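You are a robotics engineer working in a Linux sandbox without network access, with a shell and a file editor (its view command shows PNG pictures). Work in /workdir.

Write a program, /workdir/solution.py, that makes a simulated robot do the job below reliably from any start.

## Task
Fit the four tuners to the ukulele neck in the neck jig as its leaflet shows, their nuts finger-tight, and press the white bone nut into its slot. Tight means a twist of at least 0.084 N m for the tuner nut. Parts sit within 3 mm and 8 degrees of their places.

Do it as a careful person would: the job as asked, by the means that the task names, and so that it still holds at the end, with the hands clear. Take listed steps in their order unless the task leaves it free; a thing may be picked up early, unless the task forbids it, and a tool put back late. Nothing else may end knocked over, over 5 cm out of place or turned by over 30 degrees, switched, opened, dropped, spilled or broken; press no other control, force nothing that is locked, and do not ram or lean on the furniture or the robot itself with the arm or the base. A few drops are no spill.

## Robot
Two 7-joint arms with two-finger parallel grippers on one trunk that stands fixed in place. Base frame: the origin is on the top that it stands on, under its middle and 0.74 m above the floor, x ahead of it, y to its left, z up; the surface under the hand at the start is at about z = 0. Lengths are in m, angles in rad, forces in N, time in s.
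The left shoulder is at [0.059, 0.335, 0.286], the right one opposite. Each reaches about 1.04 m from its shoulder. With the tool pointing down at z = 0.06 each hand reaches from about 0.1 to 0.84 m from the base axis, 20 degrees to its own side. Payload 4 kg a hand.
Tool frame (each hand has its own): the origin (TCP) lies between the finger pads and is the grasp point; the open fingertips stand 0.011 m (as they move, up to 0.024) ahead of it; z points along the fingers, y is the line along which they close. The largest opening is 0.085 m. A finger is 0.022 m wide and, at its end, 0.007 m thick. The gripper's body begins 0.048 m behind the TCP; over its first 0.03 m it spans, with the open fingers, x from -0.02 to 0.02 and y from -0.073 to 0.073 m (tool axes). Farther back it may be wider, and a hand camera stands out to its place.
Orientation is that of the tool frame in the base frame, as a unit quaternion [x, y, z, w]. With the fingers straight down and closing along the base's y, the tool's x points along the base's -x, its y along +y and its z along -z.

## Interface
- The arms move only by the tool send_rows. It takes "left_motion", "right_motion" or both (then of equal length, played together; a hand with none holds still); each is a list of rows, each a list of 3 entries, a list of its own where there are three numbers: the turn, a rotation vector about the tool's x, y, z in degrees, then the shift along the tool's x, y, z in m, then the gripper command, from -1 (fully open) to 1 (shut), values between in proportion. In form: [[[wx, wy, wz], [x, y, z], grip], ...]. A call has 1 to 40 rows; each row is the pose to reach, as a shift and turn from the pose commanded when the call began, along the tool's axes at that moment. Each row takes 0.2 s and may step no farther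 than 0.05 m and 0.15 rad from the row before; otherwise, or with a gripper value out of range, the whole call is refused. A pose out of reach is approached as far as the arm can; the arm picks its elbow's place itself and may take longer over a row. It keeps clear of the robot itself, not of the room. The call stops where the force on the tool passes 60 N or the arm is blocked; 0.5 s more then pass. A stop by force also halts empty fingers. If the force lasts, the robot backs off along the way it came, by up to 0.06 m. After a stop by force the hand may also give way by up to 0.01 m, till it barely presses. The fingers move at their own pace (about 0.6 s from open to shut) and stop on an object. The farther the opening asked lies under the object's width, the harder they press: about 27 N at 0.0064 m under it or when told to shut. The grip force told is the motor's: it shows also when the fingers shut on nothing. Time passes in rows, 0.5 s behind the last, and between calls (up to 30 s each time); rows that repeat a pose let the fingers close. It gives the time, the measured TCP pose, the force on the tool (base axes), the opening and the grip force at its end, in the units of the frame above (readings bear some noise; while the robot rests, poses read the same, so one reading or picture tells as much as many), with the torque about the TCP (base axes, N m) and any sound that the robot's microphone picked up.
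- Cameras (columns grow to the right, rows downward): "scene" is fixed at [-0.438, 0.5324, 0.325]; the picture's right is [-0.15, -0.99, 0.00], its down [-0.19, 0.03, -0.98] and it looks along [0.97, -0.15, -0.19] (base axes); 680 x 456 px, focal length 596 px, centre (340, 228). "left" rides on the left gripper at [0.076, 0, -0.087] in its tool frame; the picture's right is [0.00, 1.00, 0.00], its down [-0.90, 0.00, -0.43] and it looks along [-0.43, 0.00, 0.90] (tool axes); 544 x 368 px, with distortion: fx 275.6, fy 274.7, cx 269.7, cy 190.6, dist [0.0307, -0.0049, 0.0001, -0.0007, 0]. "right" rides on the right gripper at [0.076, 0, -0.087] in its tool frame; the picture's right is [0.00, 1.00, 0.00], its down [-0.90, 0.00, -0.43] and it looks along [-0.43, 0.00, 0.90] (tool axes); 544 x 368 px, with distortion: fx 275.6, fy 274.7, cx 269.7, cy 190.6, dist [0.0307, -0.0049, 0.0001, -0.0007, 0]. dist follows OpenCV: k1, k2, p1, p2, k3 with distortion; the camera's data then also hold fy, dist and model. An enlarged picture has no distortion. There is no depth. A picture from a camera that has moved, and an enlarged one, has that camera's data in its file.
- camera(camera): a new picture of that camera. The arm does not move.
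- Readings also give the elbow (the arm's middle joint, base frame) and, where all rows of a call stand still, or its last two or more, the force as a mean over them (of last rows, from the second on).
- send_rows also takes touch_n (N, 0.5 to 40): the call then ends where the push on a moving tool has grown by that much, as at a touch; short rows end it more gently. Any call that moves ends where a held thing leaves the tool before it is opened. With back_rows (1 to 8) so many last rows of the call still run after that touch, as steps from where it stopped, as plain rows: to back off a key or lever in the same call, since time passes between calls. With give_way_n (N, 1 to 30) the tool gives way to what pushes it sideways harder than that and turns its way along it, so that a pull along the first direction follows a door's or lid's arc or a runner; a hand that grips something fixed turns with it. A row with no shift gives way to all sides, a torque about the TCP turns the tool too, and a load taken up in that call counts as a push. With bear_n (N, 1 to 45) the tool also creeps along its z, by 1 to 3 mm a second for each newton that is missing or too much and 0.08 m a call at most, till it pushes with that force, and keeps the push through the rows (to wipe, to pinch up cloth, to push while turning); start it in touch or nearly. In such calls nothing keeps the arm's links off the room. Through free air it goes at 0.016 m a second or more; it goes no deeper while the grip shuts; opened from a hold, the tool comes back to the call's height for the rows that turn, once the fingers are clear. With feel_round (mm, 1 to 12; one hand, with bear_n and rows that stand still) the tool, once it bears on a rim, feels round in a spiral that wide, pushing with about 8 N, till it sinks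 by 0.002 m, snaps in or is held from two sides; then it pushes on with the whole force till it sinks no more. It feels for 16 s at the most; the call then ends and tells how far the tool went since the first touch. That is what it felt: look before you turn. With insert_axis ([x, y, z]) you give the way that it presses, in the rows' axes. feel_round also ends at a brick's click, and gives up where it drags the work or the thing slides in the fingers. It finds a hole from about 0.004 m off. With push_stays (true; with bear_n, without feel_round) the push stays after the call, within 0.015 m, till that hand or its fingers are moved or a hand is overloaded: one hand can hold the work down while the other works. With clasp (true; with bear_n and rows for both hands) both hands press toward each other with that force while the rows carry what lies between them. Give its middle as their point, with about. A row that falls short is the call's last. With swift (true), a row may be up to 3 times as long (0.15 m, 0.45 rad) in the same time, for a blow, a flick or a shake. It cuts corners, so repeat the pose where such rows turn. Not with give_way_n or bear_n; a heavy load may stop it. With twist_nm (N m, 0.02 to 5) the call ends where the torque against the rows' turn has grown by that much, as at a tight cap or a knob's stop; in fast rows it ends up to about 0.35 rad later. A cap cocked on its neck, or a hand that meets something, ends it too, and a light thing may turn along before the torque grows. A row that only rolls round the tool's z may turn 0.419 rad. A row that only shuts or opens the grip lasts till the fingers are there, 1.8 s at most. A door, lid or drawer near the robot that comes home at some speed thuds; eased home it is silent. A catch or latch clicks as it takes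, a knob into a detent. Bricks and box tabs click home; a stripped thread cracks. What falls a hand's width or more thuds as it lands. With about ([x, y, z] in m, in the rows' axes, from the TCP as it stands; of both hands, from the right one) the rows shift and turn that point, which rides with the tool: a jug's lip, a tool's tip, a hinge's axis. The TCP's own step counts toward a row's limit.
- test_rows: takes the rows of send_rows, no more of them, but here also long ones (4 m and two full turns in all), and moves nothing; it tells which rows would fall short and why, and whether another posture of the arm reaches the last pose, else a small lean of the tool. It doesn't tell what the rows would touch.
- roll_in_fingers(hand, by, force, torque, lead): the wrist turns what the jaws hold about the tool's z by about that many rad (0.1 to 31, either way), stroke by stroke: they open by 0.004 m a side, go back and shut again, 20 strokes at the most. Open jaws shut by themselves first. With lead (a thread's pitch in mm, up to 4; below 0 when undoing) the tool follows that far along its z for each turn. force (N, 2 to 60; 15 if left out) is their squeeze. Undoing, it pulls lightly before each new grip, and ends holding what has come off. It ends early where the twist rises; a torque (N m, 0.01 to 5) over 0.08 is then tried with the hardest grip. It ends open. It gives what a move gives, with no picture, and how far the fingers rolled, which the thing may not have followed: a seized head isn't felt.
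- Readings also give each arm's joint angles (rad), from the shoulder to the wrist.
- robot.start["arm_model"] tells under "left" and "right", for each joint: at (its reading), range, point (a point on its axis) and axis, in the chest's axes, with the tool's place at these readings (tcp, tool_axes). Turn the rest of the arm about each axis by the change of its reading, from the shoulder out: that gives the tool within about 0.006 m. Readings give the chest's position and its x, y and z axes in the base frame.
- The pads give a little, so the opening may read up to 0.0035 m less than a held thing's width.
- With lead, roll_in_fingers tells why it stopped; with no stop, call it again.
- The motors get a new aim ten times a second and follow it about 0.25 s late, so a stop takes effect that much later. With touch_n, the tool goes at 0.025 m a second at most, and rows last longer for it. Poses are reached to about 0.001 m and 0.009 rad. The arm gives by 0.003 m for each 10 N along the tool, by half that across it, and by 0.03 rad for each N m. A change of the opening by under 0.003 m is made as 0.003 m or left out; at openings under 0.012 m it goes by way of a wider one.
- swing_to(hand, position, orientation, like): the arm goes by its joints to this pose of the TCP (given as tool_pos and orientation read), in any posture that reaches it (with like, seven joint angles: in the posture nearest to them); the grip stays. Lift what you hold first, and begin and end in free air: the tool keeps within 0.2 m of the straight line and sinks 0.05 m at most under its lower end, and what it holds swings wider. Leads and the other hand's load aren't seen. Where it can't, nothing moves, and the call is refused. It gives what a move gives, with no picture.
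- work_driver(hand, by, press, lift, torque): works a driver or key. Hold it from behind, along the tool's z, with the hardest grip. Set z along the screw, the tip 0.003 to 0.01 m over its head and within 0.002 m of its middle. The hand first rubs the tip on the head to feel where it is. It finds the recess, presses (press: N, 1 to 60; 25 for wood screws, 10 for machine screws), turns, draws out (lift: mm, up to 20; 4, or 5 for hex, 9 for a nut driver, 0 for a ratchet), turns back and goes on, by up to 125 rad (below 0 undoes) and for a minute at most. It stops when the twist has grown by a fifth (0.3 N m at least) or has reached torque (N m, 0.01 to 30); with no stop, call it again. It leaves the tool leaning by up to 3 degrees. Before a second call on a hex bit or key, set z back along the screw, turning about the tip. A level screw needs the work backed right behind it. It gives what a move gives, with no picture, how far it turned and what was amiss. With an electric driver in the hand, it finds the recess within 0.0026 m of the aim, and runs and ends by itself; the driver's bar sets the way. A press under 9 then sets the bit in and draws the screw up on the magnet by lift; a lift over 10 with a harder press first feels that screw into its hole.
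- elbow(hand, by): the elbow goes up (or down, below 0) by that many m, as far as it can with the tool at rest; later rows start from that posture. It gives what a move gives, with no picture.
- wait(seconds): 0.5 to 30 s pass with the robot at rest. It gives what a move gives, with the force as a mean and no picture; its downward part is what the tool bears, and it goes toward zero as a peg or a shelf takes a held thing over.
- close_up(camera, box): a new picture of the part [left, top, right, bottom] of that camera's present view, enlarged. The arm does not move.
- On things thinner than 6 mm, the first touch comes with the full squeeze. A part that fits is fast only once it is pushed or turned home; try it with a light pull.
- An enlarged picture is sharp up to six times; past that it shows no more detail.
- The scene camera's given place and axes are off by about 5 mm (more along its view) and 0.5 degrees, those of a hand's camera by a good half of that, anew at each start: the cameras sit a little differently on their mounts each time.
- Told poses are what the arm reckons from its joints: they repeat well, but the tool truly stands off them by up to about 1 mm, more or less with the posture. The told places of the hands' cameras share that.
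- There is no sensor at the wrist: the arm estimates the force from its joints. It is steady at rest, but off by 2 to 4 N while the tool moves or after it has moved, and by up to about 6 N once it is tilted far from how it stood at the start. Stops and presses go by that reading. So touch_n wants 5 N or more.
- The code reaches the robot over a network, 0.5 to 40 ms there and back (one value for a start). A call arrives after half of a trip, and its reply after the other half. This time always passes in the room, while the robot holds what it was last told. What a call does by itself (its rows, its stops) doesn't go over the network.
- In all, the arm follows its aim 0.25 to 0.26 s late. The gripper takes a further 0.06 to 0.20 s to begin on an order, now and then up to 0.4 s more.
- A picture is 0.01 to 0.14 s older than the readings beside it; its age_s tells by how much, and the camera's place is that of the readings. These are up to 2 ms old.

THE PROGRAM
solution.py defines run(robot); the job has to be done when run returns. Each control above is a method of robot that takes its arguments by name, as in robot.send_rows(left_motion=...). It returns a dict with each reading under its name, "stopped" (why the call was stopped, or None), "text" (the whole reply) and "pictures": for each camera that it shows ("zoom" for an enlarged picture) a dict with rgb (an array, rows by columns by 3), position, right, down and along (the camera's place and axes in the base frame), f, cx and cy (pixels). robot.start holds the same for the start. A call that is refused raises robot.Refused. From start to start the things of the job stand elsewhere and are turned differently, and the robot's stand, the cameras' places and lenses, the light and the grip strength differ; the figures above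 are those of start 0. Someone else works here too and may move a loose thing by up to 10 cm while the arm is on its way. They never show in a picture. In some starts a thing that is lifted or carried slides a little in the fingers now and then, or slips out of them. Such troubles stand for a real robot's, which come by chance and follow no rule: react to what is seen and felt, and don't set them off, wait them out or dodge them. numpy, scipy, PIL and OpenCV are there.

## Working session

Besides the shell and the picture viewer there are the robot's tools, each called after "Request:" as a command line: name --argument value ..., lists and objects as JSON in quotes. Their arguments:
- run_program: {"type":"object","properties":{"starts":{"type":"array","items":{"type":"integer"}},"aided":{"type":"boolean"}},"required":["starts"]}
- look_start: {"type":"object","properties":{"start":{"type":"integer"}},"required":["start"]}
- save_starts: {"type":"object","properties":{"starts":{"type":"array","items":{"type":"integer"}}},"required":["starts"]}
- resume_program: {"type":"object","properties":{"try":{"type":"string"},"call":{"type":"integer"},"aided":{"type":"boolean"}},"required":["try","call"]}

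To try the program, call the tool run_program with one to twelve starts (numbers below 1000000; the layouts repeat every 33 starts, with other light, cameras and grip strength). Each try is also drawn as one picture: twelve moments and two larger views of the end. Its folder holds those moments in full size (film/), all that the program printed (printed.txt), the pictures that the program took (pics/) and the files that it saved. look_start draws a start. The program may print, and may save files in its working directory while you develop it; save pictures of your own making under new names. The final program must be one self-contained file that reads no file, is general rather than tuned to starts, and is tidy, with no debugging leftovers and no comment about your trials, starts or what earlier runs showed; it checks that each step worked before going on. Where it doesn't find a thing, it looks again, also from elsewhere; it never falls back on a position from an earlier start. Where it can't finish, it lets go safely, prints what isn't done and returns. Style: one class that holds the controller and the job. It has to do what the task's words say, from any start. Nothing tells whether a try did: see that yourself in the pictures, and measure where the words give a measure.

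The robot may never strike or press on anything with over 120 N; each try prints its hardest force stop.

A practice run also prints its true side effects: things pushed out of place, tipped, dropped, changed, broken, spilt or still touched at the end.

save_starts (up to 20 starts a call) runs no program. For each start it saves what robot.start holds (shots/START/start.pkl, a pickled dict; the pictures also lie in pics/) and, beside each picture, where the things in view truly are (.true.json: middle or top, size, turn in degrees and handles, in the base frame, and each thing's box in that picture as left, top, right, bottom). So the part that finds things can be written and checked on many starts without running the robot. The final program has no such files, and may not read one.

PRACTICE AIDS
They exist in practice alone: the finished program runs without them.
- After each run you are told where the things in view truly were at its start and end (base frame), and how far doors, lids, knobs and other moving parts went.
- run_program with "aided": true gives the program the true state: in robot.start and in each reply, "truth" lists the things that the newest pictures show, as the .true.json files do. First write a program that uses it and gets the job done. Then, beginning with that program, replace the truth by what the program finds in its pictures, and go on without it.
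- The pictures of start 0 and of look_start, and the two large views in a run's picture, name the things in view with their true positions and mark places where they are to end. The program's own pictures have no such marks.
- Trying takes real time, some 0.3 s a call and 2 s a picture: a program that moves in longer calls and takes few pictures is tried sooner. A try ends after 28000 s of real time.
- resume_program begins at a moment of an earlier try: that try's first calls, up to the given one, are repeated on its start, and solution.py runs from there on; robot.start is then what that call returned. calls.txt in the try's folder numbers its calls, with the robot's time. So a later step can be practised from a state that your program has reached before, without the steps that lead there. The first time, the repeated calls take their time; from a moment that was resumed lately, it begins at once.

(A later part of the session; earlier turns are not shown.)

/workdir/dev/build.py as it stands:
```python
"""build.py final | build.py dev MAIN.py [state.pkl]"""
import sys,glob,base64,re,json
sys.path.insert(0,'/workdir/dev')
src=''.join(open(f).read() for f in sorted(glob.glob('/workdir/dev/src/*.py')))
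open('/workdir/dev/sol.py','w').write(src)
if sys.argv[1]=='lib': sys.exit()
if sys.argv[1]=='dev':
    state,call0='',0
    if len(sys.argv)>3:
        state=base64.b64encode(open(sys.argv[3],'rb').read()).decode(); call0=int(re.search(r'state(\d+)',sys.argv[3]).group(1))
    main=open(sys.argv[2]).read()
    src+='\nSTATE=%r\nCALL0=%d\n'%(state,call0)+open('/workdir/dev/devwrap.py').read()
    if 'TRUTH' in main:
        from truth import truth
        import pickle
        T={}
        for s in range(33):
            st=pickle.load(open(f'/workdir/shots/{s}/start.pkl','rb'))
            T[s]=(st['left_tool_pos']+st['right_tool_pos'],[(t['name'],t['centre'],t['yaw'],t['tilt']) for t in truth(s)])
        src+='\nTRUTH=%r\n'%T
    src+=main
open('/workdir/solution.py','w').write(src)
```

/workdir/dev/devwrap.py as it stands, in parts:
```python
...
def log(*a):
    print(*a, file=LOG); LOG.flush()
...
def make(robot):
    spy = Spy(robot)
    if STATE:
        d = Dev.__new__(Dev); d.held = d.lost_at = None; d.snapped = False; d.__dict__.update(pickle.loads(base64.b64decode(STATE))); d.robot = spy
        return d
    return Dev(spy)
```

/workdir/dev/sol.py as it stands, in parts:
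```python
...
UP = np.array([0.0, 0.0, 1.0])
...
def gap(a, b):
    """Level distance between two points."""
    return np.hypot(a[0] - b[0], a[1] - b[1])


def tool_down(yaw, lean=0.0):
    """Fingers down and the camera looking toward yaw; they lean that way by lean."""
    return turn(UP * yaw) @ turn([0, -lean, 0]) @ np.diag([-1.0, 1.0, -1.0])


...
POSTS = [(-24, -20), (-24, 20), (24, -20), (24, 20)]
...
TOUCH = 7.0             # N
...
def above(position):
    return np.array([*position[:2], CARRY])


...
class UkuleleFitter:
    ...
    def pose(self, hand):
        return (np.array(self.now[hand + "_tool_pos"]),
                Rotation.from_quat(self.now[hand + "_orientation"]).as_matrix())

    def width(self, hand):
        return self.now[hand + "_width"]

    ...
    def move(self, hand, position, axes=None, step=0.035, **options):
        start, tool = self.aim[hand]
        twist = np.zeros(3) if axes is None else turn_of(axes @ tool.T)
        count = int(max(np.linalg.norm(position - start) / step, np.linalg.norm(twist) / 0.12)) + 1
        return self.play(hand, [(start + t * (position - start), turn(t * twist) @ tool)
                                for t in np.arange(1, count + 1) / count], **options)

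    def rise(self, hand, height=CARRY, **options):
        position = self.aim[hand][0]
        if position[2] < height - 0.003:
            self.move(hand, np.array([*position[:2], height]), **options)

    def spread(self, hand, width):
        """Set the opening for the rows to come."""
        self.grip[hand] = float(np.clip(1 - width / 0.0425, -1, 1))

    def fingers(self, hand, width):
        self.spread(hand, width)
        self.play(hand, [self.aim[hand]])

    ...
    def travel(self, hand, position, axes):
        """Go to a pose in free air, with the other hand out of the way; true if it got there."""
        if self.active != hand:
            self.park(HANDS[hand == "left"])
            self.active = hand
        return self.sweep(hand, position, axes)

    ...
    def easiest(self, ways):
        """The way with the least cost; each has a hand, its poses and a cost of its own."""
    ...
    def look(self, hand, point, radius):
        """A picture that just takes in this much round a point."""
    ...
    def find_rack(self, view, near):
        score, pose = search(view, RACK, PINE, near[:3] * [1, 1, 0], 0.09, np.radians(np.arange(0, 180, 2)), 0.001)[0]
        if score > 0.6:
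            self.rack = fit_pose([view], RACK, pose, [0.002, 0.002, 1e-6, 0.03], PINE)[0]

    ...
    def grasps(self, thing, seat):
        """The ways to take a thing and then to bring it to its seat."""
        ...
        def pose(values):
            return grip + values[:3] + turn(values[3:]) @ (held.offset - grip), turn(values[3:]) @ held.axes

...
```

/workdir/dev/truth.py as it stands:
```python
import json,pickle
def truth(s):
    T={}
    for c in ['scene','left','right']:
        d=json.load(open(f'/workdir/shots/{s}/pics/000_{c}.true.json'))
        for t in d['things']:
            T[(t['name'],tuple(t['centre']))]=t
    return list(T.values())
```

```bash
cd /workdir/dev && cat src/c_fetch.py
```

```text
    def note(self, name, pose, score):
        """Remember a loose thing, unless it is on the jig, on the neck or not of this kit."""
        x, y = self.on_jig(pose[:3])[:2]
        if not (-0.47 < x < 0.4 and -0.32 < y < 0.42):
            return
        if -0.069 < x < 0.32 and abs(y) < (0.063 if x < 0.069 else 0.039):
            return
        for thing in self.known:
            if thing.name == "neck" and name in ("tuner", "bone nut"):
                along, across = (pose[:3] - thing.pose[:3]) @ attitude(thing.pose)[:, :2]
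                if 0.06 < along < 0.32 and abs(across) < 0.03:
                    return
        twins = [t for t in self.known if t.name == name and gap(t.pose, pose) < (0.3 if name == "neck" else 0.014)]
        if all(score >= twin.score - 0.05 for twin in twins):
            self.forget(*twins)
            self.known.append(SimpleNamespace(name=name, pose=pose, score=score))

    def forget(self, *things):
        self.known = [thing for thing in self.known if not any(thing is gone for gone in things)]

    def yaws(self, name, step):
        """The ways that a loose part may be turned; the neck lies about along the jig."""
        if name == "neck":
            return self.jig[3] + np.radians(np.arange(-90, 91, step))
        return np.arange(0, KINDS[name].period - 0.01, np.radians(step))

    def note_all(self, view, centre, radius):
        """Remember every loose part that a picture shows round centre."""
        centre = centre * [1, 1, 0]
        for name, part in KINDS.items():
            if name == "washer":
                found = [(1.0, pose) for pose in brass_spots(view, centre + 0.012 * UP, radius)]
            elif name == "neck":
                found = search(view, HEAD, ORANGE, centre, radius, self.yaws(name, 6), 0.0025)
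            else:
                found = search(view, part.outline, part.material, centre, radius, self.yaws(name, 12), 0.0012, 6)
            for score, pose in found:
                if score > part.score:
                    self.note(name, pose, score)

    def look_further(self):
        """Look over the next strip of the table."""
        x, y, side = LOOKOUTS[self.lookouts % len(LOOKOUTS)]
        self.lookouts += 1
        ways = []
        for hand, turned, lean in itertools.product(self.jig_for, (0, 1), (0, 0.15, -0.15, 0.3)):
            axes = tool_down(self.jig[3] + np.pi * (side + turned), lean)
            eye = spot(self.jig, x, y, 0) - 0.39 * axes @ turn([0, -0.14, 0])[:, 2]
            ways.append(SimpleNamespace(hand=hand, poses=[(eye - axes @ self.mount[hand][0], axes)],
                                        cost=6 * abs(lean) + 2 * turned * (y != 0)))
        way = self.easiest(ways)
        if way and self.travel(way.hand, *way.poses[0]):
            for left in (0, 0.47):
                view = self.snap(way.hand, left, 0, left + 0.53, 0.53)
                self.note_all(view, unproject(view, np.array(view.size) / 2, 0), 0.24)

    def look_round(self, hand, point):
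        """Look from higher up for what lies round a point near the hand."""
        self.spread(hand, 0.085)
        self.rise(hand, 0.17)
        self.note_all(self.snap(hand, 0, 0, 1, 1), point, 0.15)

    def candidates(self, name):
        for _ in range(len(LOOKOUTS) + 1):
            things = [thing for thing in self.known if thing.name == name]
            if things:
                return things
            self.look_further()
        raise RuntimeError(f"no {name} was found")

    def pinpoint(self, hand, thing):
        """Measure a thing from the hand above it; false if it isn't there."""
        part = KINDS[thing.name]
        if thing.name == "washer":
            return self.pinpoint_washer(hand, thing)
        big = thing.name == "neck"
        view = self.look(hand, spot(thing.pose, 30 * big, 0, 8), 0.11 if big else 0.055)
        outline = HEAD_NEAR if big else part.outline
        score, pose = search(view, outline, part.material, thing.pose, 0.025, self.yaws(thing.name, 4),
                             0.0012 if big else 0.0006)[0]
        if score < part.score:
            return False
        thing.pose, _ = fit_pose([view], outline, pose, [0.001, 0.001, 1e-6, 0.05], part.material, (4, 3, 2))
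        return True

    def pinpoint_washer(self, hand, thing):
        """A washer may lie at three heights or lean on a rib, so it takes two pictures."""
        position, axes = self.aim[hand]
        views = [self.look(hand, thing.pose[:3], 0.04)]
        rough = min(brass_spots(views[0], thing.pose[:3], 0.018) or [thing.pose], key=lambda p: gap(p, thing.pose))
        if self.rack is None:
            self.find_rack(self.look(hand, rough[:3], 0.13), rough)
        self.move(hand, min((position + side * axes[:, 1] for side in (-0.05, 0.05)),
                            key=lambda p: self.strain(hand, p, axes)))
        views.append(self.look(hand, rough[:3], 0.04))
        self.move(hand, position)
        pose, share = fit_washer(views, rough)
        tilt = np.hypot(*pose[4:])
        if tilt < LEANING:
            level = min(WASHER_LEVELS, key=lambda z: abs(z - 0.001 - pose[2]))
        else:
            level = min(WASHER_LEVELS[:2] + 0.008 * np.sin(tilt), key=lambda z: abs(z - 0.001 - pose[2]))
        pose[:3] = unproject(views[0], project(views[0], pose[:3] + MM * UP), level + MM) - MM * UP
        thing.pose = pose
        return share > KINDS["washer"].score

    def find_rack(self, view, near):
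        score, pose = search(view, RACK, PINE, near[:3] * [1, 1, 0], 0.09, np.radians(np.arange(0, 180, 2)), 0.001)[0]
        if score > 0.6:
            self.rack = fit_pose([view], RACK, pose, [0.002, 0.002, 1e-6, 0.03], PINE)[0]

    # ------------------------------------------------------------ taking things

    def obstacles(self, point, but=None):
        """Points on the upper edges of all that lies round a point."""
        outlines = [placed(JIG, self.jig)]
        if self.rack is not None:
            outlines.append(placed(RACK_RIBS, self.rack))
        for other in self.known + self.fitted:
            if other is not but:
                outlines.append(placed(NECK if other.name == "neck" else KINDS[other.name].outline, other.pose))
                if other.name == "tuner" and gap(other.pose, point) > 0.01:
                    outlines.append(placed(POST_TOP, other.pose))
        points = np.vstack(outlines)[:, :3]
        return points[gap(points.T, point) < 0.06]

    def grasps(self, thing, seat):
        """The ways to take a thing and then to bring it to its seat."""
        part, pose = KINDS[thing.name], thing.pose
        hold = pose[:3] + turn(pose[3] * UP) @ part.hold
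        points, tilt = self.obstacles(hold, thing), turn_of(attitude(pose) @ turn(-pose[3] * UP))
        turns, slides, leans, tilted = part.turns, (0,), LEANS, np.linalg.norm(tilt) > LEANING
        if thing.name == "washer":
            slides, leans = (0, 0.003, -0.003, 0.006, -0.006), LEANS[:1]
            hold[2] -= 0.0015 * (tilted or pose[2] > 0.01)
            if tilted:
                turns = bearing(tilt) + np.radians([90, 80, 100, 270, 260, 280])
        for turned, slide in itertools.product(turns, slides):
            level = tool_down(pose[3] + turned)
            tips = hold + slide * level[:, 0]
            cost = crowding(points, tips, level, part.width) + 150 * abs(slide)
            for (lean, cant), hand in itertools.product(leans, self.jig_for):
                axes = tool_down(pose[3] + turned, lean)
                raised = tips + UP * (0.011 * abs(lean) + (part.width / 2 + 0.007) * abs(cant))
                held = SimpleNamespace(name=thing.name, hand=hand, thing=thing, tilted=tilted,
                                       offset=(pose[:3] - raised) @ axes + UP * fingertip(part.width),
                                       axes=axes.T @ turn(pose[3] * UP))
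                axes = axes @ turn([cant, 0, 0])
                held.origin = (raised - axes[:, 2] * fingertip(part.width), axes)
                yaw = bearing(seat[:3] - self.shoulder[hand]) + np.pi if part.period < 2 else None
                poses = [held.origin, self.tool_for(held, seat, yaw)]
                yield SimpleNamespace(hand=hand, held=held, poses=[(above(p), a) for p, a in poses] + poses,
                                      cost=cost + 40 * abs(lean) + 90 * abs(cant))

    def tool_for(self, held, seat, yaw=None):
        """The tool's pose that puts the held part at seat; a round part lets the hand face any yaw."""
        axes = attitude(seat) @ held.axes.T
        if yaw is not None:
            axes = turn(UP * (yaw - bearing(-axes[:, 0]))) @ axes
        return seat[:3] - axes @ held.offset, axes

    def holds(self, held):
        return self.grip[held.hand] == 1 and abs(self.width(held.hand) - KINDS[held.name].width - 0.0005) < 0.0025

    def fetch(self, name, seat):
        """Pick up a part that can go to seat; gives how it is held."""
        measured = None
        for _ in range(16):
            things = [measured] if measured else self.candidates(name)
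            way = self.easiest([way for thing in things for way in self.grasps(thing, seat)])
            if way is None:
                self.forget(*things)
                measured = None
                continue
            hand, thing, (position, axes) = way.hand, way.held.thing, way.poses[0]
            tcp, tool = self.aim[hand]
            if measured and gap(tcp, position) < 0.025 and np.linalg.norm(turn_of(tool @ axes.T)) < 0.3:
                if self.grasp(way.held):
                    self.forget(thing)
                    return way.held
                measured = None
                continue
            self.fingers(hand, 0.07)
            measured = thing if self.travel(hand, position, axes) and self.pinpoint(hand, thing) else None
            if not measured:
                self.forget(thing)
                self.look_round(hand, thing.pose[:3])
        raise RuntimeError(f"no {name} could be picked up")

    def release(self, held):
        self.fingers(held.hand, KINDS[held.name].width + (0.015 if held.name == "neck" else 0.008))
        self.aim[held.hand] = self.pose(held.hand)

    def grasp(self, held):
        """Go down on a part, shut the fingers and lift it; true if it came along."""
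        hand, (position, axes) = held.hand, held.origin
        self.spread(hand, KINDS[held.name].width + (0.016 if held.name == "neck" else 0.009))
        self.move(hand, above(position) - 0.005 * UP, axes)
        on_floor = held.name == "washer" and not held.tilted and held.thing.pose[2] < 0.01
        self.move(hand, position - 0.002 * UP * on_floor, step=0.004, touch_n=TOUCH)
        if self.pose(hand)[0][2] < position[2] + 0.002:
            self.fingers(hand, 0)
            if self.holds(held):
                held.offset = held.offset + (position - self.pose(hand)[0]) @ axes * [1, 0, not on_floor]
                self.held = held
                self.rise(hand, step=0.015)
                if self.holds(held):
                    return True
            self.release(held)
        self.rise(hand)
        return False

    def carry(self, held, position, axes):
        """Take a part to above this pose; the long neck goes straight and keeps its direction."""
        hand = held.hand
        if held.name == "neck":
            self.rise(hand, CARRY + 0.008)
            self.move(hand, above(position) + 0.008 * UP, axes, step=0.02)
        else:
            self.travel(hand, above(position), axes)
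        return self.holds(held)

    def put_back(self, held):
        """Set a part down where it was taken from, or look for it where it slipped out."""
        hand, (position, axes) = held.hand, held.origin
        if self.holds(held) and self.carry(held, position, axes):
            self.move(hand, position - 0.002 * UP, step=0.004, touch_n=5)
            self.known.append(held.thing)
        self.release(held)
        self.rise(hand)
        if self.lost_at is not None:
            self.travel(hand, above(self.lost_at), self.aim[hand][1])
            self.look_round(hand, self.lost_at)

    def measure_held(self, view, held):
        """Correct how the part sits in the fingers by a picture of it."""
        part = KINDS[held.name]
        grip = held.offset + held.axes @ part.hold

        def pose(values):
            return grip + values[:3] + turn(values[3:]) @ (held.offset - grip), turn(values[3:]) @ held.axes

        def shape(values, v):
            offset, axes = pose(values)
            edges = carried(part.in_hand, v.tcp + v.tool @ offset, v.tool @ axes)
            return silhouette(edges, v.tool @ axes[:, 2], 2 * MM, v) if held.name == "washer" else edges

        fits = [fit([view], shape, [slide * MM, 0, 0, 0, 0, 0], part.play, part.material, (16, 8, 4, 2))
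                for slide in (0, 2.5, -2.5, 5, -5)]
        values, share = max(fits, key=lambda found: found[1] - 30 * abs(found[0][0]))
        held.offset, held.axes = pose(values)
        log("held", held.name, round(share, 2), values * 1000)
```

```bash
cd /workdir/dev && cat src/d_job.py
```

```text
    # ------------------------------------------------------------ putting things in

    def seat(self, name, place, hand=None):
        """The pose that a part is let down to, as this hand reckons it."""
        jig = self.jig_for.get(hand, self.jig)
        turned = np.copysign(np.pi / 2, place[1]) if name == "tuner" else 0.0
        return np.r_[spot(jig, *place, FITTINGS[name].z), jig[3] + turned]

    def facing(self, held, seat):
        """The best yaw of the hand for a round part at a post; None for the other parts."""
        if KINDS[held.name].period > 2:
            return None
        points, ways = self.obstacles(seat[:3]), []
        for turned in np.radians(np.arange(-135, 136, 15)):
            yaw = bearing(self.shoulder[held.hand] - seat[:3]) + turned
            strokes = (0, 0.8, 1.6, 2.4) if held.name == "nut" else (0,)
            poses = [self.tool_for(held, seat, yaw - stroke) for stroke in strokes]
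            tips = poses[0][0] + poses[0][1][:, 2] * fingertip(0.016)
            cost = crowding(points[points[:, 2] > 0.05], tips, poses[0][1], 0.016)
            ways.append(SimpleNamespace(hand=held.hand, poses=poses, yaw=yaw,
                                        cost=cost + abs(turned) * (held.name == "nut")))
        way = self.easiest(ways)
        if way is None:
            raise RuntimeError("a post is out of reach")
        return way.yaw

    def sight(self, view, held, place):
        """The seat of a part, corrected by where a picture shows the mark of its place."""
        how, seat = FITTINGS[held.name], self.seat(held.name, place, held.hand)
        jig = self.jig_for[held.hand]
        on_post = KINDS[held.name].period < 2
        guess = np.r_[spot(jig, *np.multiply(place, on_post), how.mark_z), jig[3]]
        mark, share = max((fit_pose([view], mark, guess, [0.001, 0.001, 1e-4, 0.004], how.material, (16, 8, 4, 2))
                           for mark in how.marks), key=lambda found: found[1])
        log("mark", round(share, 2), (mark - guess) * 1000)
        if share < 0.4 or gap(mark, guess) > 0.003:
            return seat
        return np.r_[mark[:3] + turn(UP * (mark[3] - guess[3])) @ (seat[:3] - guess[:3]), seat[3] + mark[3] - guess[3]]

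    def insert(self, held, place):
        """Bring a part over its place, measure both and let it down; true if it went in."""
        hand, how, seat = held.hand, FITTINGS[held.name], self.seat(held.name, place, held.hand)
        yaw = self.facing(held, seat)
        if not self.carry(held, *self.tool_for(held, seat, yaw)):
            return False
        for _ in range(2):
            position, axes = self.tool_for(held, seat, yaw)
            self.move(hand, position + how.hover * UP, axes, step=0.02)
            if not self.holds(held):
                return False
            view = self.look(hand, spot(seat, how.field[0] / MM, 0, how.field[1] / MM), how.field[2])
            self.measure_held(view, held)
            position, axes = self.tool_for(held, self.sight(view, held, place), yaw)
            self.move(hand, position + how.entry * UP, axes, step=0.01)
            self.move(hand, position - 0.003 * UP, step=0.002, touch_n=5 if held.name == "neck" else TOUCH)
            log("short", held.name, (self.pose(hand)[0] - position) * 1000)
            if self.pose(hand)[0][2] > position[2] + how.slack and held.name != "neck" and self.holds(held):
                self.play(hand, [self.aim[hand]] * 4, bear_n=8, feel_round=3)
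                log("felt", (self.pose(hand)[0] - position) * 1000)
            if self.pose(hand)[0][2] <= position[2] + how.slack:
                return self.holds(held)
            self.move(hand, self.aim[hand][0] + 0.004 * UP)
            self.aim[hand] = self.pose(hand)
            self.rise(hand, position[2] + how.hover, step=0.01)
        return False

    def lay_flat(self, held):
        """Let a tilted washer fall flat amid the posts and take it up again."""
        hand, jig = held.hand, self.jig_for[held.hand]
        middle = np.r_[spot(jig, 0, 0, HEAD_TOP), jig[3]]
        held.offset[2] = fingertip(KINDS["washer"].width)
        way = self.easiest([SimpleNamespace(hand=hand, cost=0, poses=[self.tool_for(held, middle, jig[3] + turned)])
                            for turned in (0, np.pi)])
        if way is None or not self.carry(held, *way.poses[0]):
            return False
        position = way.poses[0][0]
        self.move(hand, position + 0.012 * UP, step=0.02)
        self.move(hand, position + 0.003 * UP, step=0.002, touch_n=5)
        self.release(held)
        self.move(hand, position - 0.002 * UP, step=0.002, touch_n=TOUCH)
        self.fingers(hand, 0)
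        self.rise(hand, step=0.015)
        return self.holds(held)

    def press(self, hand, place, z, force, opening=0.0):
        """Press the fingertips down on a point of the jig; gives by how much they stay above it."""
        jig = self.jig_for[hand]
        position = spot(jig, *place, z) + fingertip(opening) * UP
        way = self.easiest([SimpleNamespace(hand=hand, cost=0, poses=[(position, tool_down(jig[3] + turned))])
                            for turned in np.radians([0, 90, 180, 270])])
        if way is None or not self.travel(hand, above(position) + 0.005 * UP, way.poses[0][1]):
            raise RuntimeError("the work is out of reach")
        self.fingers(hand, opening)
        self.move(hand, position - 0.002 * UP, step=0.004, touch_n=TOUCH)
        self.play(hand, [self.aim[hand]] * 10, bear_n=force)
        height = self.pose(hand)[0][2] - position[2]
        log("pressed", height * 1000, self.snapped)
        self.rise(hand)
        self.aim[hand] = self.pose(hand)
        return height

    def shows(self, hand, seat, outlines, material):
        """Whether a picture shows each of these outlines at seat."""
        view = self.look(hand, seat[:3] + 0.015 * UP, 0.045)
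        found = [max((search(view, outline, weights, seat, 0.008, [seat[3]], 0.0004)[0]
                      for weights in material.reshape(3, -1).T), key=lambda f: f[0]) for outline in outlines]
        log("shows", [(round(score, 2), round(gap(pose, seat) * 1000, 1)) for score, pose in found])
        return all(score > 0.5 and gap(pose, seat) < 0.0028 for score, pose in found)

    def screw_down(self, hand, place):
        """Turn the held nut till the twist is reached twice in a row; true if it is then down."""
        jig = self.jig_for[hand]
        lowest = spot(jig, *place, WASHER_TOP + 1.3) + fingertip(KINDS["nut"].width) * UP
        turned, stops = 0.0, 0
        while stops < 2 and turned < 60:
            by = 2.0 if stops else 7.0
            if turned:
                position = self.aim[hand][0] if gap(self.aim[hand][0], lowest) < 0.003 else lowest
                self.move(hand, np.r_[position[:2], lowest[2] + (by - 2) / (2 * np.pi) * PITCH * MM])
            self.order(hand, "roll_in_fingers", self.aim[hand],
                       {"hand": hand, "by": by, "force": 20, "torque": TWIST, "lead": PITCH})
            self.spread(hand, KINDS["nut"].width + 0.008)
            self.aim[hand] = self.pose(hand)
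            rolled = self.now["fingers rolled"]
            turned += max(rolled, 0.5)
            stops = stops + 1 if "torque asked" in (self.now["stopped"] or "") and (not stops or rolled < 0.3) else 0
            log("rolled", turned, stops, (self.pose(hand)[0] - lowest) * 1000)
        return stops == 2 and turned / (2 * np.pi) * PITCH > THREAD - 1.5

    def secure(self, held, place):
        """Let go of a part that is in, finish it as its kind needs, and check that it sits."""
        hand, seat = held.hand, self.seat(held.name, place, held.hand)
        if held.name == "nut":
            tight = self.screw_down(hand, place)
            self.rise(hand)
            return tight
        self.release(held)
        self.rise(hand)
        if held.name == "tuner":
            return self.shows(hand, seat, [TUNER, POST_TOP], PALE)
        if held.name == "neck":
            return any(self.press(hand, place, HEAD_TOP, force) < 0.0015 for force in (10, 20))
        if held.name == "washer":
            if self.shows(hand, seat, [WASHER_RIM], BRASS_OR_GLARE):
                return True
            self.press(hand, place, WASHER_TOP, 8, 0.0105)
            return self.shows(hand, seat, [WASHER_RIM], BRASS_OR_GLARE)
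        for force in (22, 35):
            self.press(hand, place, BONE_TOP, force)
            if self.snapped:
                return True
        return False

    # ------------------------------------------------------------ the job

    def install(self, name, place):
        """Fetch a part and fit it, anew if it is lost or does not go in."""
        for _ in range(5):
            held = self.fetch(name, self.seat(name, place))
            self.lost_at, self.snapped = None, False
            if (not held.tilted or self.lay_flat(held)) and self.insert(held, place):
                pose = self.pose(held.hand)
                if self.secure(held, place):
                    self.fitted.append(SimpleNamespace(name=name, pose=self.seat(name, place)))
                    return
                if name == "nut":
                    raise RuntimeError("a nut would not go down its thread")
                self.travel(held.hand, above(pose[0]), pose[1])
                self.grasp(SimpleNamespace(**{**vars(held), "origin": pose}))
            self.put_back(held)
        raise RuntimeError(f"the {name} would not go in")

    def steps(self):
        return ([("tuner", post) for post in POSTS] + [("neck", (0, 0))]
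                + [(name, post) for name in ("washer", "nut") for post in POSTS] + [("bone nut", SLOT)])

    def work(self):
        self.find_jig()
        for hand in reversed(HANDS):
            if gap(self.shoulder[hand], self.jig) < 0.68:
                self.calibrate(hand)
        for _ in range(3):
            self.look_further()
        for name, place in self.steps():
            self.install(name, place)

    def withdraw(self):
        """Set down what is still held and take the hands away from the work."""
        if self.held is not None and self.holds(self.held):
            self.lost_at = None
            self.put_back(self.held)
        if self.active is not None:
            self.rise(self.active)
            self.fingers(self.active, 0.07)
            self.park(self.active)

    def run(self):
        for stage in (self.work, self.withdraw):
            try:
                stage()
            except (RuntimeError, self.robot.Refused) as trouble:
                print(f"Stopped: {trouble}.")
        left = [name for name, _ in self.steps()[len(self.fitted):]]
        print("Not done: " + ", ".join(left) + "." if left else "The tuners and the bone nut are fitted.")


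def run(robot):
    UkuleleFitter(robot).run()
```

```bash
cd /workdir && ls runs/ | tail -20; ls runs/014_start23 | head -80; sed -n '/== state 113/,$p' runs/014_start23/log.txt | cut -c1-260 | head -90
```

```text
008_start24
008_start28
008_start5
008_start9
009_start0
009_start28
009_start6
010_start0
010_start28
010_start5
010_start6
011_start28
012_start1
012_start28
012_start5
013_start1
014_start0
014_start23
014_start5
014_start6
calls.txt
film
film.png
log.txt
pics
printed.txt
solution.py
state0032.pkl
state0048.pkl
state0063.pkl
state0078.pkl
state0093.pkl
state0113.pkl
state0233.pkl
v0006_find_jig.pkl
v0011_calibrate.pkl
v0013_calibrate.pkl
v0015_calibrate.pkl
v0019_calibrate.pkl
v0021_calibrate.pkl
v0023_calibrate.pkl
v0025_look_further.pkl
v0026_look_further.pkl
v0028_look_further.pkl
v0029_look_further.pkl
v0031_look_further.pkl
v0032_look_further.pkl
v0035_pinpoint.pkl
v0042_insert.pkl
v0048_shows.pkl
v0051_pinpoint.pkl
v0058_insert.pkl
v0063_shows.pkl
v0066_pinpoint.pkl
v0073_insert.pkl
v0078_shows.pkl
v0081_pinpoint.pkl
v0088_insert.pkl
v0093_shows.pkl
v0096_pinpoint.pkl
v0104_insert.pkl
v0117_pinpoint_washer.pkl
v0118_pinpoint_washer.pkl
v0120_pinpoint_washer.pkl
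v0124_pinpoint_washer.pkl
v0126_pinpoint_washer.pkl
v0143_look_round.pkl
v0146_pinpoint_washer.pkl
v0148_pinpoint_washer.pkl
v0157_pinpoint_washer.pkl
v0159_pinpoint_washer.pkl
v0168_pinpoint_washer.pkl
v0170_pinpoint_washer.pkl
v0179_pinpoint_washer.pkl
v0181_pinpoint_washer.pkl
v0191_pinpoint_washer.pkl
v0193_pinpoint_washer.pkl
v0202_pinpoint_washer.pkl
v0204_pinpoint_washer.pkl
v0213_pinpoint_washer.pkl
v0215_pinpoint_washer.pkl
v0225_pinpoint_washer.pkl
v0227_pinpoint_washer.pkl
== state 113 before washer (-24, -20)
#114 t218.0 send_ l n1  p[0.3197, 0.0902, 0.0883] F[0.5, 3.4, 1.0] T w0.0705 f0 q[0.71, 0.46, -0.04, 2.12, 0.03, 0.56, 0.8] 
#115 t218.7 send_ l n1  p[0.3194, 0.0906, 0.0919] F[0.0, 3.5, 1.5] T w0.0705 f0 q[0.71, 0.45, -0.04, 2.12, 0.03, 0.57, 0.8] 
#116 t220.7 swing l n0  p[0.3898, -0.0373, 0.0921] F[-1.4, 3.2, 0.1] T w0.0705 f0 q[0.83, 0.68, -0.0, 1.64, 0.0, 0.83, 0.73] 
   truth {'name': 'brass tuner washer', 'centre': [0.39, -0.037, 0.012], 'yaw': -100.0, 'tilt': 54, 'foot_top_z': [0.004, 0.021]} rel tcp [-0.0734 -0.2    80.1005]
#117 picture v0117_pinpoint_washer
   truth {'name': 'brass tuner washer', 'centre': [0.39, -0.037, 0.012], 'yaw': -100.0, 'tilt': 54, 'foot_top_z': [0.004, 0.021]} rel tcp [-0.0734 -0.2    80.1005]
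#118 picture v0118_pinpoint_washer
#119 t222.2 send_ l n2  p[0.4401, -0.0372, 0.092] F[-1.7, 0.9, 0.7] T w0.0705 f0 q[0.77, 0.74, 0.01, 1.5, -0.01, 0.9, 0.82] 
#120 picture v0120_pinpoint_washer
#121 t223.2 send_ l n2  p[0.3901, -0.0367, 0.0929] F[0.5, 2.2, 1.4] T w0.0705 f0 q[0.84, 0.67, 0.01, 1.64, -0.0, 0.82, 0.74] 
pinpoint washer True [ 0.39   -0.0369  0.012   0.    ] [ 0.3902 -0.0372  0.0124  0.     -0.8523 -0.3676]
#122 t224.0 send_ l n1  p[0.39, -0.0367, 0.0916] F[0.4, 2.0, 1.2] T w0.0705 f0 q[0.84, 0.67, 0.01, 1.64, -0.01, 0.83, 0.74] 
#123 t226.5 swing l n0  p[0.3869, -0.032, 0.0922] F[-0.4, 1.8, -0.6] T w0.0705 f0 q[0.83, 0.66, 0.0, 1.66, -0.0, 0.82, 0.16] 
   truth {'name': 'brass tuner washer', 'centre': [0.39, -0.037, 0.012], 'yaw': -100.0, 'tilt': 54, 'foot_top_z': [0.004, 0.021]} rel tcp [ 5.946  -0.0547 80.1953]
#124 picture v0124_pinpoint_washer
#125 t227.5 send_ l n2  p[0.4285, -0.0049, 0.0914] F[-1.6, 1.8, 0.5] T w0.0705 f0 q[0.73, 0.68, -0.0, 1.62, -0.0, 0.84, 0.26] 
#126 picture v0126_pinpoint_washer
#127 t228.4 send_ l n2  p[0.3872, -0.0319, 0.0922] F[-0.9, 2.4, -0.3] T w0.0705 f0 q[0.83, 0.66, 0.0, 1.66, 0.0, 0.82, 0.15] 
pinpoint washer True [ 0.3902 -0.0372  0.0124  0.     -0.8523 -0.3676] [ 0.3903 -0.037   0.0124  0.     -0.8471 -0.3945]
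grasp left washer [ 0.3868 -0.0321  0.0351] z axis [ 0.  0. -1.] tilted
#128 t229.8 send_ l n1  p[0.387, -0.0318, 0.0873] F[-0.5, 1.3, 0.7] T w0.0252 f0 q[0.84, 0.67, 0.0, 1.67, -0.01, 0.8, 0.13] 
#129 t232.9 send_ l n13 {'touch_n': 7.0} p[0.3873, -0.0319, 0.0345] F[1.1, 0.9, 0.4] T[-0.23, 0.29, -0.08] w0.0252 f0 q[0.83, 0.77, 0.0, 1.7, -0.0, 0.68, 0.13] 
#130 t233.8 send_ l n1  p[0.3869, -0.0315, 0.0348] F[1.2, 2.4, 0.5] T w0.0147 f24 q[0.84, 0.76, 0.0, 1.7, -0.0, 0.68, 0.13] 
#131 t235.2 send_ l n4  p[0.3875, -0.0322, 0.0927] F[0.7, 2.3, 0.2] T w0.0147 f24 q[0.83, 0.66, -0.0, 1.66, 0.0, 0.82, 0.13] 
grasped True
#132 t237.9 swing l n0  p[0.3192, 0.0967, 0.0922] F[1.5, 1.3, 0.5] T w0.0147 f24 q[0.7, 0.44, -0.04, 2.13, 0.03, 0.57, 0.81] 
#133 t238.8 send_ l n2  p[0.319, 0.0967, 0.0721] F[-0.7, 0.6, 2.0] T w0.0147 f24 q[0.7, 0.49, -0.03, 2.15, 0.04, 0.5, 0.8] 
#134 t240.5 send_ l n5 {'touch_n': 5} p[0.3194, 0.0965, 0.0645] F[-0.4, 1.6, 2.3] T[-0.29, 0.18, 0.1] w0.0147 f24 q[0.7, 0.51, -0.03, 2.15, 0.04, 0.48, 0.8] stopped in row 5 (left hand): the force on the tool changed by as much as was asked; the commanded pose
#135 t241.6 send_ l n1  p[0.3194, 0.0965, 0.0644] F[-0.2, 1.5, 1.6] T w0.0240 f0 q[0.7, 0.51, -0.03, 2.15, 0.04, 0.48, 0.8] 
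#136 t242.9 send_ l n4 {'touch_n': 7.0} p[0.3198, 0.0966, 0.0598] F[-2.1, 0.4, 6.8] T[-0.24, 0.13, 0.08] w0.0243 f0 q[0.7, 0.52, -0.04, 2.16, 0.04, 0.46, 0.8] 
#137 t244.2 send_ l n1  p[0.3203, 0.0961, 0.0611] F[-1.0, 1.5, 9.3] T w0.0000 f14 q[0.7, 0.52, -0.04, 2.16, 0.04, 0.46, 0.8] 
#138 t245.2 send_ l n3  p[0.3198, 0.0971, 0.0855] F[-1.1, 1.4, 0.6] T w0.0000 f20 q[0.69, 0.46, -0.04, 2.14, 0.04, 0.55, 0.81] stopped in row 3 (left hand): the held thing left the tool; the commanded pose is now the measured one
PUT BACK washer [0.3198 0.0971 0.0855]
#139 t246.3 send_ l n1  p[0.3199, 0.097, 0.0853] F[-1.1, 1.5, 0.5] T w0.0240 f0 q[0.69, 0.46, -0.04, 2.14, 0.04, 0.55, 0.81] 
#140 t247.0 send_ l n1  p[0.3197, 0.0973, 0.0924] F[-0.5, 1.9, 0.2] T w0.0240 f0 q[0.69, 0.44, -0.05, 2.13, 0.04, 0.57, 0.81] 
#141 t247.8 swing l n0  p[0.3198, 0.0972, 0.0924] F[-0.4, 1.9, 0.2] T w0.0240 f0 q[0.69, 0.44, -0.05, 2.13, 0.04, 0.57, 0.81] 
#142 t249.5 send_ l n3  p[0.32, 0.0974, 0.17] F[0.6, 2.5, -0.2] T w0.0852 f0 q[0.67, 0.28, -0.07, 2.03, 0.02, 0.83, 0.82] 
   truth {'name': 'brass tuner washer', 'centre': [0.32, 0.089, 0.037], 'yaw': -117.0, 'tilt': 0, 'foot_top_z': [0.036, 0.038]} rel tcp [  8.0232   0.3995 133.0227]
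#143 picture v0143_look_round
LOOKED ROUND [('washer', 1.0, [0.399, -0.106]), ('washer', 1.0, [0.396, -0.07]), ('nut', 0.94, [0.328, -0.104]), ('nut', 0.96, [0.121, -0.267]), ('nut', 0.94, [0.279, -0.148]), ('washer', 1.0, [0.395, -0.172]), ('nut', 0.97, [0.347, -0.203]), ('bone nut', 0.93
#144 t251.4 send_ l n1  p[0.3199, 0.0975, 0.1698] F[0.6, 2.5, -0.2] T w0.0705 f0 q[0.67, 0.28, -0.07, 2.03, 0.02, 0.83, 0.82] 
#145 t253.9 swing l n0  p[0.3989, -0.1039, 0.0915] F[0.6, 1.9, 1.2] T w0.0705 f0 q[0.88, 0.78, -0.04, 1.42, 0.03, 0.94, 0.64] 
   truth {'name': 'brass tuner washer', 'centre': [0.401, -0.108, 0.007], 'yaw': -89.0, 'tilt': 0, 'foot_top_z': [0.006, 0.008]} rel tcp [ 4.103  -2.0942 84.5   ]
#146 picture v0146_pinpoint_washer
#147 t254.9 send_ l n2  p[0.4495, -0.103, 0.0916] F[-0.4, 2.5, 0.8] T w0.0705 f0 q[0.81, 0.85, -0.04, 1.27, 0.04, 1.02, 0.71] 
#148 picture v0148_pinpoint_washer
#149 t255.8 send_ l n2  p[0.3993, -0.1031, 0.0924] F[1.0, 1.5, 1.0] T w0.0705 f0 q[0.89, 0.78, -0.03, 1.42, 0.02, 0.94, 0.65] 
pinpoint washer True [ 0.3992 -0.1062  0.012   0.    ] [ 0.4006 -0.1077  0.006   0.      0.0456 -0.0281]
grasp left washer [ 0.4006 -0.1017  0.0302] z axis [ 0.  0. -1.] 
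#150 t257.2 send_ l n1  p[0.4007, -0.1011, 0.087] F[0.1, 0.3, 1.4] T w0.0252 f0 q[0.88, 0.78, -0.03, 1.43, 0.02, 0.93, 0.65] 
#151 t260.7 send_ l n15 {'touch_n': 7.0} p[0.4004, -0.1013, 0.0294] F[1.0, 1.3, 5.0] T[-0.05, 0.33, -0.07] w0.0252 f0 q[0.88, 0.87, -0.03, 1.46, 0.03, 0.81, 0.65] 
#152 t261.8 send_ l n1  p[0.4014, -0.102, 0.0311] F[1.4, 0.4, 6.2] T w0.0000 f14 q[0.88, 0.87, -0.03, 1.46, 0.03, 0.81, 0.65] 
#153 t263.1 send_ l n1  p[0.4013, -0.1019, 0.0311] F[0.7, 0.6, 1.7] T w0.0240 f0 q[0.88, 0.87, -0.03, 1.46, 0.03, 0.81, 0.65] 
#154 t264.0 send_ l n2  p[0.4006, -0.1015, 0.0893] F[-0.7, 2.2, 0.5] T w0.0240 f0 q[0.88, 0.78, -0.04, 1.43, 0.04, 0.93, 0.64] 
grasped False
#155 t265.2 send_ l n1  p[0.4003, -0.1019, 0.0894] F[-0.4, 1.5, 0.9] T w0.0705 f0 q[0.88, 0.78, -0.04, 1.43, 0.04, 0.93, 0.64] 
#156 t266.0 swing l n0  p[0.4001, -0.1016, 0.0915] F[-0.1, 1.0, 0.3] T w0.0705 f0 q[0.88, 0.78, -0.04, 1.42, 0.04, 0.94, 0.64] 
   truth {'name': 'brass tuner washer', 'centre': [0.408, -0.108, 0.007], 'yaw': -90.0, 'tilt': 0, 'foot_top_z': [0.006, 0.008]} rel tcp [ 6.0527 -7.7717 84.5375]
#157 picture v0157_pinpoint_washer
#158 t267.0 send_ l n2  p[0.4506, -0.1017, 0.0913] F[0.2, 1.5, -0.1] T w0.0705 f0 q[0.81, 0.84, -0.05, 1.28, 0.04, 1.02, 0.71] 
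#159 picture v0159_pinpoint_washer
#160 t267.9 send_ l n2  p[0.4006, -0.1013, 0.0925] F[-0.6, 0.5, 0.5] T w0.0705 f0 q[0.89, 0.77, -0.02, 1.43, 0.02, 0.94, 0.65] 
pinpoint washer True [ 0.4006 -0.1077  0.006   0.      0.0456 -0.0281] [ 0.4075 -0.108   0.006   0.      0.0202 -0.0043]
grasp left washer [ 0.4075 -0.102   0.0302] z axis [ 0.  0. -1.] 
#161 t269.3 send_ l n1  p[0.4076, -0.1021, 0.0868] F[0.6, 1.2, 2.2] T w0.0252 f0 q[0.88, 0.8, -0.03, 1.4, 0.02, 0.95, 0.66] 
#162 t272.8 send_ l n15 {'touch_n': 7.0} p[0.4077, -0.102, 0.0296] F[1.4, 1.2, 3.2] T[-0.24, 0.39, -0.08] w0.0252 f0 q[0.87, 0.88, -0.03, 1.43, 0.03, 0.83, 0.66] 
#163 t273.9 send_ l n1  p[0.4077, -0.1027, 0.0312] F[0.3, 1.4, 4.9] T w0.0000 f14 q[0.87, 0.88, -0.03, 1.43, 0.03, 0.83, 0.66] 
#164 t275.2 send_ l n1  p[0.4075, -0.1023, 0.031] F[1.4, 1.5, -0.9] T w0.0240 f0 q[0.87, 0.88, -0.03, 1.43, 0.03, 0.83, 0.66] 
#165 t276.1 send_ l n2  p[0.4069, -0.1016, 0.0892] F[-0.5, 2.6, -1.0] T w0.0240 f0 q[0.87, 0.79, -0.04, 1.4, 0.03, 0.95, 0.65] 
grasped False
#166 t277.3 send_ l n1  p[0.407, -0.1018, 0.089] F[-0.6, 2.6, -0.5] T w0.0705 f0 q[0.87, 0.79, -0.04, 1.4, 0.03, 0.95, 0.65] 
#167 t278.1 swing l n0  p[0.4076, -0.1023, 0.0918] F[-0.6, 2.1, -0.7] T w0.0705 f0 q[0.87, 0.79, -0.04, 1.4, 0.03, 0.96, 0.65] 
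   truth {'name': 'brass tuner washer', 'centre': [0.409, -0.108, 0.007], 'yaw': -91.0, 'tilt': 0, 'foot_top_z': [0.006, 0.008]} rel tcp [ 5.7021 -1.6317 84.7957]
#168 picture v0168_pinpoint_washer
#169 t279.1 send_ l n2  p[0.4569, -0.1023, 0.0914] F[-0.6, 1.7, -0.2] T w0.0705 f0 q[0.8, 0.86, -0.04, 1.25, 0.04, 1.04, 0.72] 
#170 picture v0170_pinpoint_washer
#171 t280.0 send_ l n2  p[0.4072, -0.1018, 0.0923] F[0.3, 2.2, -1.6] T w0.0705 f0 q[0.88, 0.78, -0.02, 1.4, 0.02, 0.96, 0.66] 
pinpoint washer True [ 0.4075 -0.108   0.006   0.      0.0202 -0.0043] [ 0.4088 -0.1079  0.006   0.      0.0108 -0.0122]
grasp left washer [ 0.4088 -0.1019  0.0302] z axis [ 0.  0. -1.] 
#172 t281.4 send_ l n1  p[0.4088, -0.1013, 0.0872] F[0.0, 2.2, -0.5] T w0.0252 f0 q[0.88, 0.79, -0.02, 1.4, 0.02, 0.94, 0.67] 
#173 t284.9 send_ l n15 {'touch_n': 7.0} p[0.4092, -0.1016, 0.0296] F[-0.5, 2.7, 3.4] T[-0.37, 0.0, -0.01] w0.0255 f0 q[0.87, 0.88, -0.02, 1.44, 0.02, 0.82, 0.66] 
#174 t286.0 send_ l n1  p[0.4096, -0.1024, 0.0311] F[-1.1, 2.4, 5.3] T w0.0000 f15 q[0.87, 0.88, -0.03, 1.44, 0.02, 0.82, 0.66] 
#175 t287.4 send_ l n1  p[0.4095, -0.102, 0.0309] F[-0.3, 2.7, -0.2] T w0.0240 f0 q[0.87, 0.88, -0.03, 1.43, 0.02, 0.83, 0.66] 
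#176 t288.3 send_ l n2  p[0.4086, -0.1011, 0.0896] F[-0.7, 2.9, 0.7] T w0.0240 f0 q[0.87, 0.79, -0.04, 1.4, 0.03, 0.95, 0.66] 
grasped False
#177 t289.4 send_ l n1  p[0.4089, -0.1015, 0.0896] F[-0.8, 3.0, 1.1] T w0.0705 f0 q[0.87, 0.79, -0.04, 1.4, 0.03, 0.95, 0.66] 
#178 t290.2 swing l n0  p[0.4084, -0.1026, 0.0924] F[-1.2, 3.2, 1.0] T w0.0705 f0 q[0.87, 0.79, -0.04, 1.4, 0.03, 0.96, 0.66] 
   truth {'name': 'brass tuner washer', 'centre': [0.409, -0.108, 0.007], 'yaw': -92.0, 'tilt': 0, 'foot_top_z': [0.006, 0.008]} rel tcp [ 5.4    -0.8416 85.398 ]
#179 picture v0179_pinpoint_washer
```

```bash
cd /workdir && cat > dev/m5.py <<'EOF'
def run(robot):
    d = make(robot); h = 'left'
    def true_washer(near):
        d.look(h, np.array([*near[:2], 0.01]), 0.04)
        t = min((t for t in d.robot.truth if 'washer' in t['name']), key=lambda t: gap(t['centre'], near))
        return np.array(t['centre']), t['tilt']
    near = np.array([0.401, -0.108, 0.006])
    d.fingers(h, 0.07)
    d.travel(h, above(near), tool_down(0.5))
    d.find_rack(d.look(h, near, 0.13), near); log('rack', d.rack)
    seat = d.seat('washer', POSTS[0])
    for widths, up in (((0.019, 0.0135), 0.0), ((0.0135,), 0.0), ((0.019, 0.012), 0.0), ((0.0105,), 0.0), ((0.019, 0.0135), 0.001)):
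        near, tilt = true_washer(near)
        log('==== TRY', widths, up, near, tilt)
        thing = SimpleNamespace(name='washer', pose=np.r_[near[:2], 0.006, 0, 0, 0], score=1)
        d.known = [t for t in d.known if gap(t.pose, near) > 0.012]
        way = d.easiest([w for w in d.grasps(thing, seat) if w.hand == h])
        position, axes = way.held.origin
        d.travel(h, above(position), axes)
        d.spread(h, 0.025); d.move(h, position + 0.01 * UP)
        d.move(h, position - 0.002 * UP, step=0.004, touch_n=TOUCH)
        if up: d.move(h, d.aim[h][0] + up * UP)
        for w in widths: d.fingers(h, w)
        d.now = d.robot.wait(seconds=0.5)
        d.look(h, near, 0.025)
        d.move(h, position + 0.02 * UP, step=0.01)
        d.look(h, near + 0.02 * UP, 0.025)
        d.move(h, position + 0.004 * UP, step=0.01)
        if d.width(h) > 0.014:
            d.fingers(h, 0); d.now = d.robot.wait(seconds=1); d.look(h, near, 0.025)
        d.move(h, position, step=0.002, touch_n=5)
        d.fingers(h, 0.025); d.aim[h] = d.pose(h); d.rise(h); d.fingers(h, 0.07)
EOF
python3 dev/build.py dev dev/m5.py runs/014_start23/state0113.pkl; python3 dev/util.py 2 1 runs/014_start23/v0118_pinpoint_washer.pkl runs/014_start23/v0146_pinpoint_washer.pkl runs/014_start23/v0157_pinpoint_washer.pkl runs/014_start23/v0143_look_round.pkl
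```

```text
(no output)
```

View /workdir/dev/m.png

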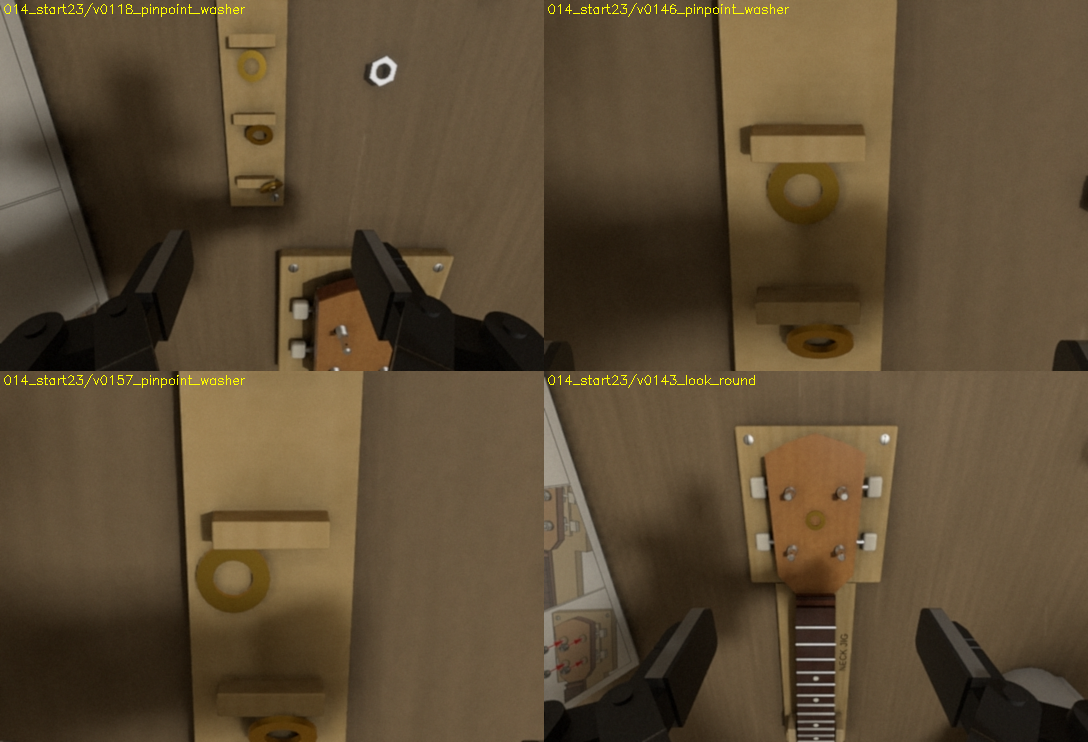

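Request:
resume_program --try "014_start23" --call 113 --aided true

```text
start 23: the program ran to its end; ended at 290 s after 81 calls; force stops 0; side effects: none; picture: runs/015_start23/film.png
truly, at the start (base frame, m): ukulele neck middle [0.431, 0.314, 0.011], turned -87.0 degrees; ukulele tuner middle [0.178, 0.089, 0.021], turned -25.0 degrees; brass tuner washer middle [0.39, -0.037, 0.012], turned -100.0 degrees; ukulele tuner middle [0.199, -0.208, 0.021], turned 86.0 degrees; brass tuner washer middle [0.397, -0.07, 0.011], turned -89.0 degrees; ukulele tuner middle [0.474, -0.082, 0.021], turned 115.0 degrees; brass tuner washer middle [0.401, -0.108, 0.007], turned -89.0 degrees; ukulele tuner middle [0.27, -0.04, 0.021], turned 68.0 degrees; brass tuner washer middle [0.397, -0.173, 0.007], turned -92.0 degrees; tuner nut middle [0.328, -0.105, 0.003], turned -125.0 degrees; tuner nut middle [0.279, -0.148, 0.003], turned -175.0 degrees; tuner nut middle [0.348, -0.203, 0.003], turned -178.0 degrees; white bone nut middle [0.487, -0.216, 0.005], turned 32.0 degrees; tuner leaflet middle [0.622, 0.063, 0.133], turned -91.0 degrees; maple spacer middle [0.362, -0.35, 0.016], turned -90.0 degrees; cream slug coil middle [0.425, -0.39, 0.006], turned -90.0 degrees
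truly, at the end (base frame, m): ukulele neck middle [0.32, 0.213, 0.034], turned -90.0 degrees; ukulele tuner middle [0.352, 0.114, 0.033], turned -90.0 degrees; brass tuner washer middle [0.39, -0.037, 0.012], turned -100.0 degrees; ukulele tuner middle [0.352, 0.066, 0.033], turned -90.0 degrees; brass tuner washer middle [0.397, -0.07, 0.011], turned -89.0 degrees; ukulele tuner middle [0.288, 0.114, 0.033], turned 90.0 degrees; brass tuner washer middle [0.405, -0.108, 0.007], turned -103.0 degrees; ukulele tuner middle [0.288, 0.066, 0.033], turned 91.0 degrees; brass tuner washer middle [0.397, -0.173, 0.007], turned -92.0 degrees; tuner nut middle [0.328, -0.105, 0.003], turned -125.0 degrees; tuner nut middle [0.279, -0.148, 0.003], turned -175.0 degrees; tuner nut middle [0.348, -0.203, 0.003], turned -178.0 degrees; white bone nut middle [0.487, -0.216, 0.005], turned 32.0 degrees; tuner leaflet middle [0.622, 0.063, 0.133], turned -91.0 degrees; maple spacer middle [0.362, -0.35, 0.016], turned -90.0 degrees; bar magnet middle [0.32, -0.35, 0.016], turned -90.0 degrees
```

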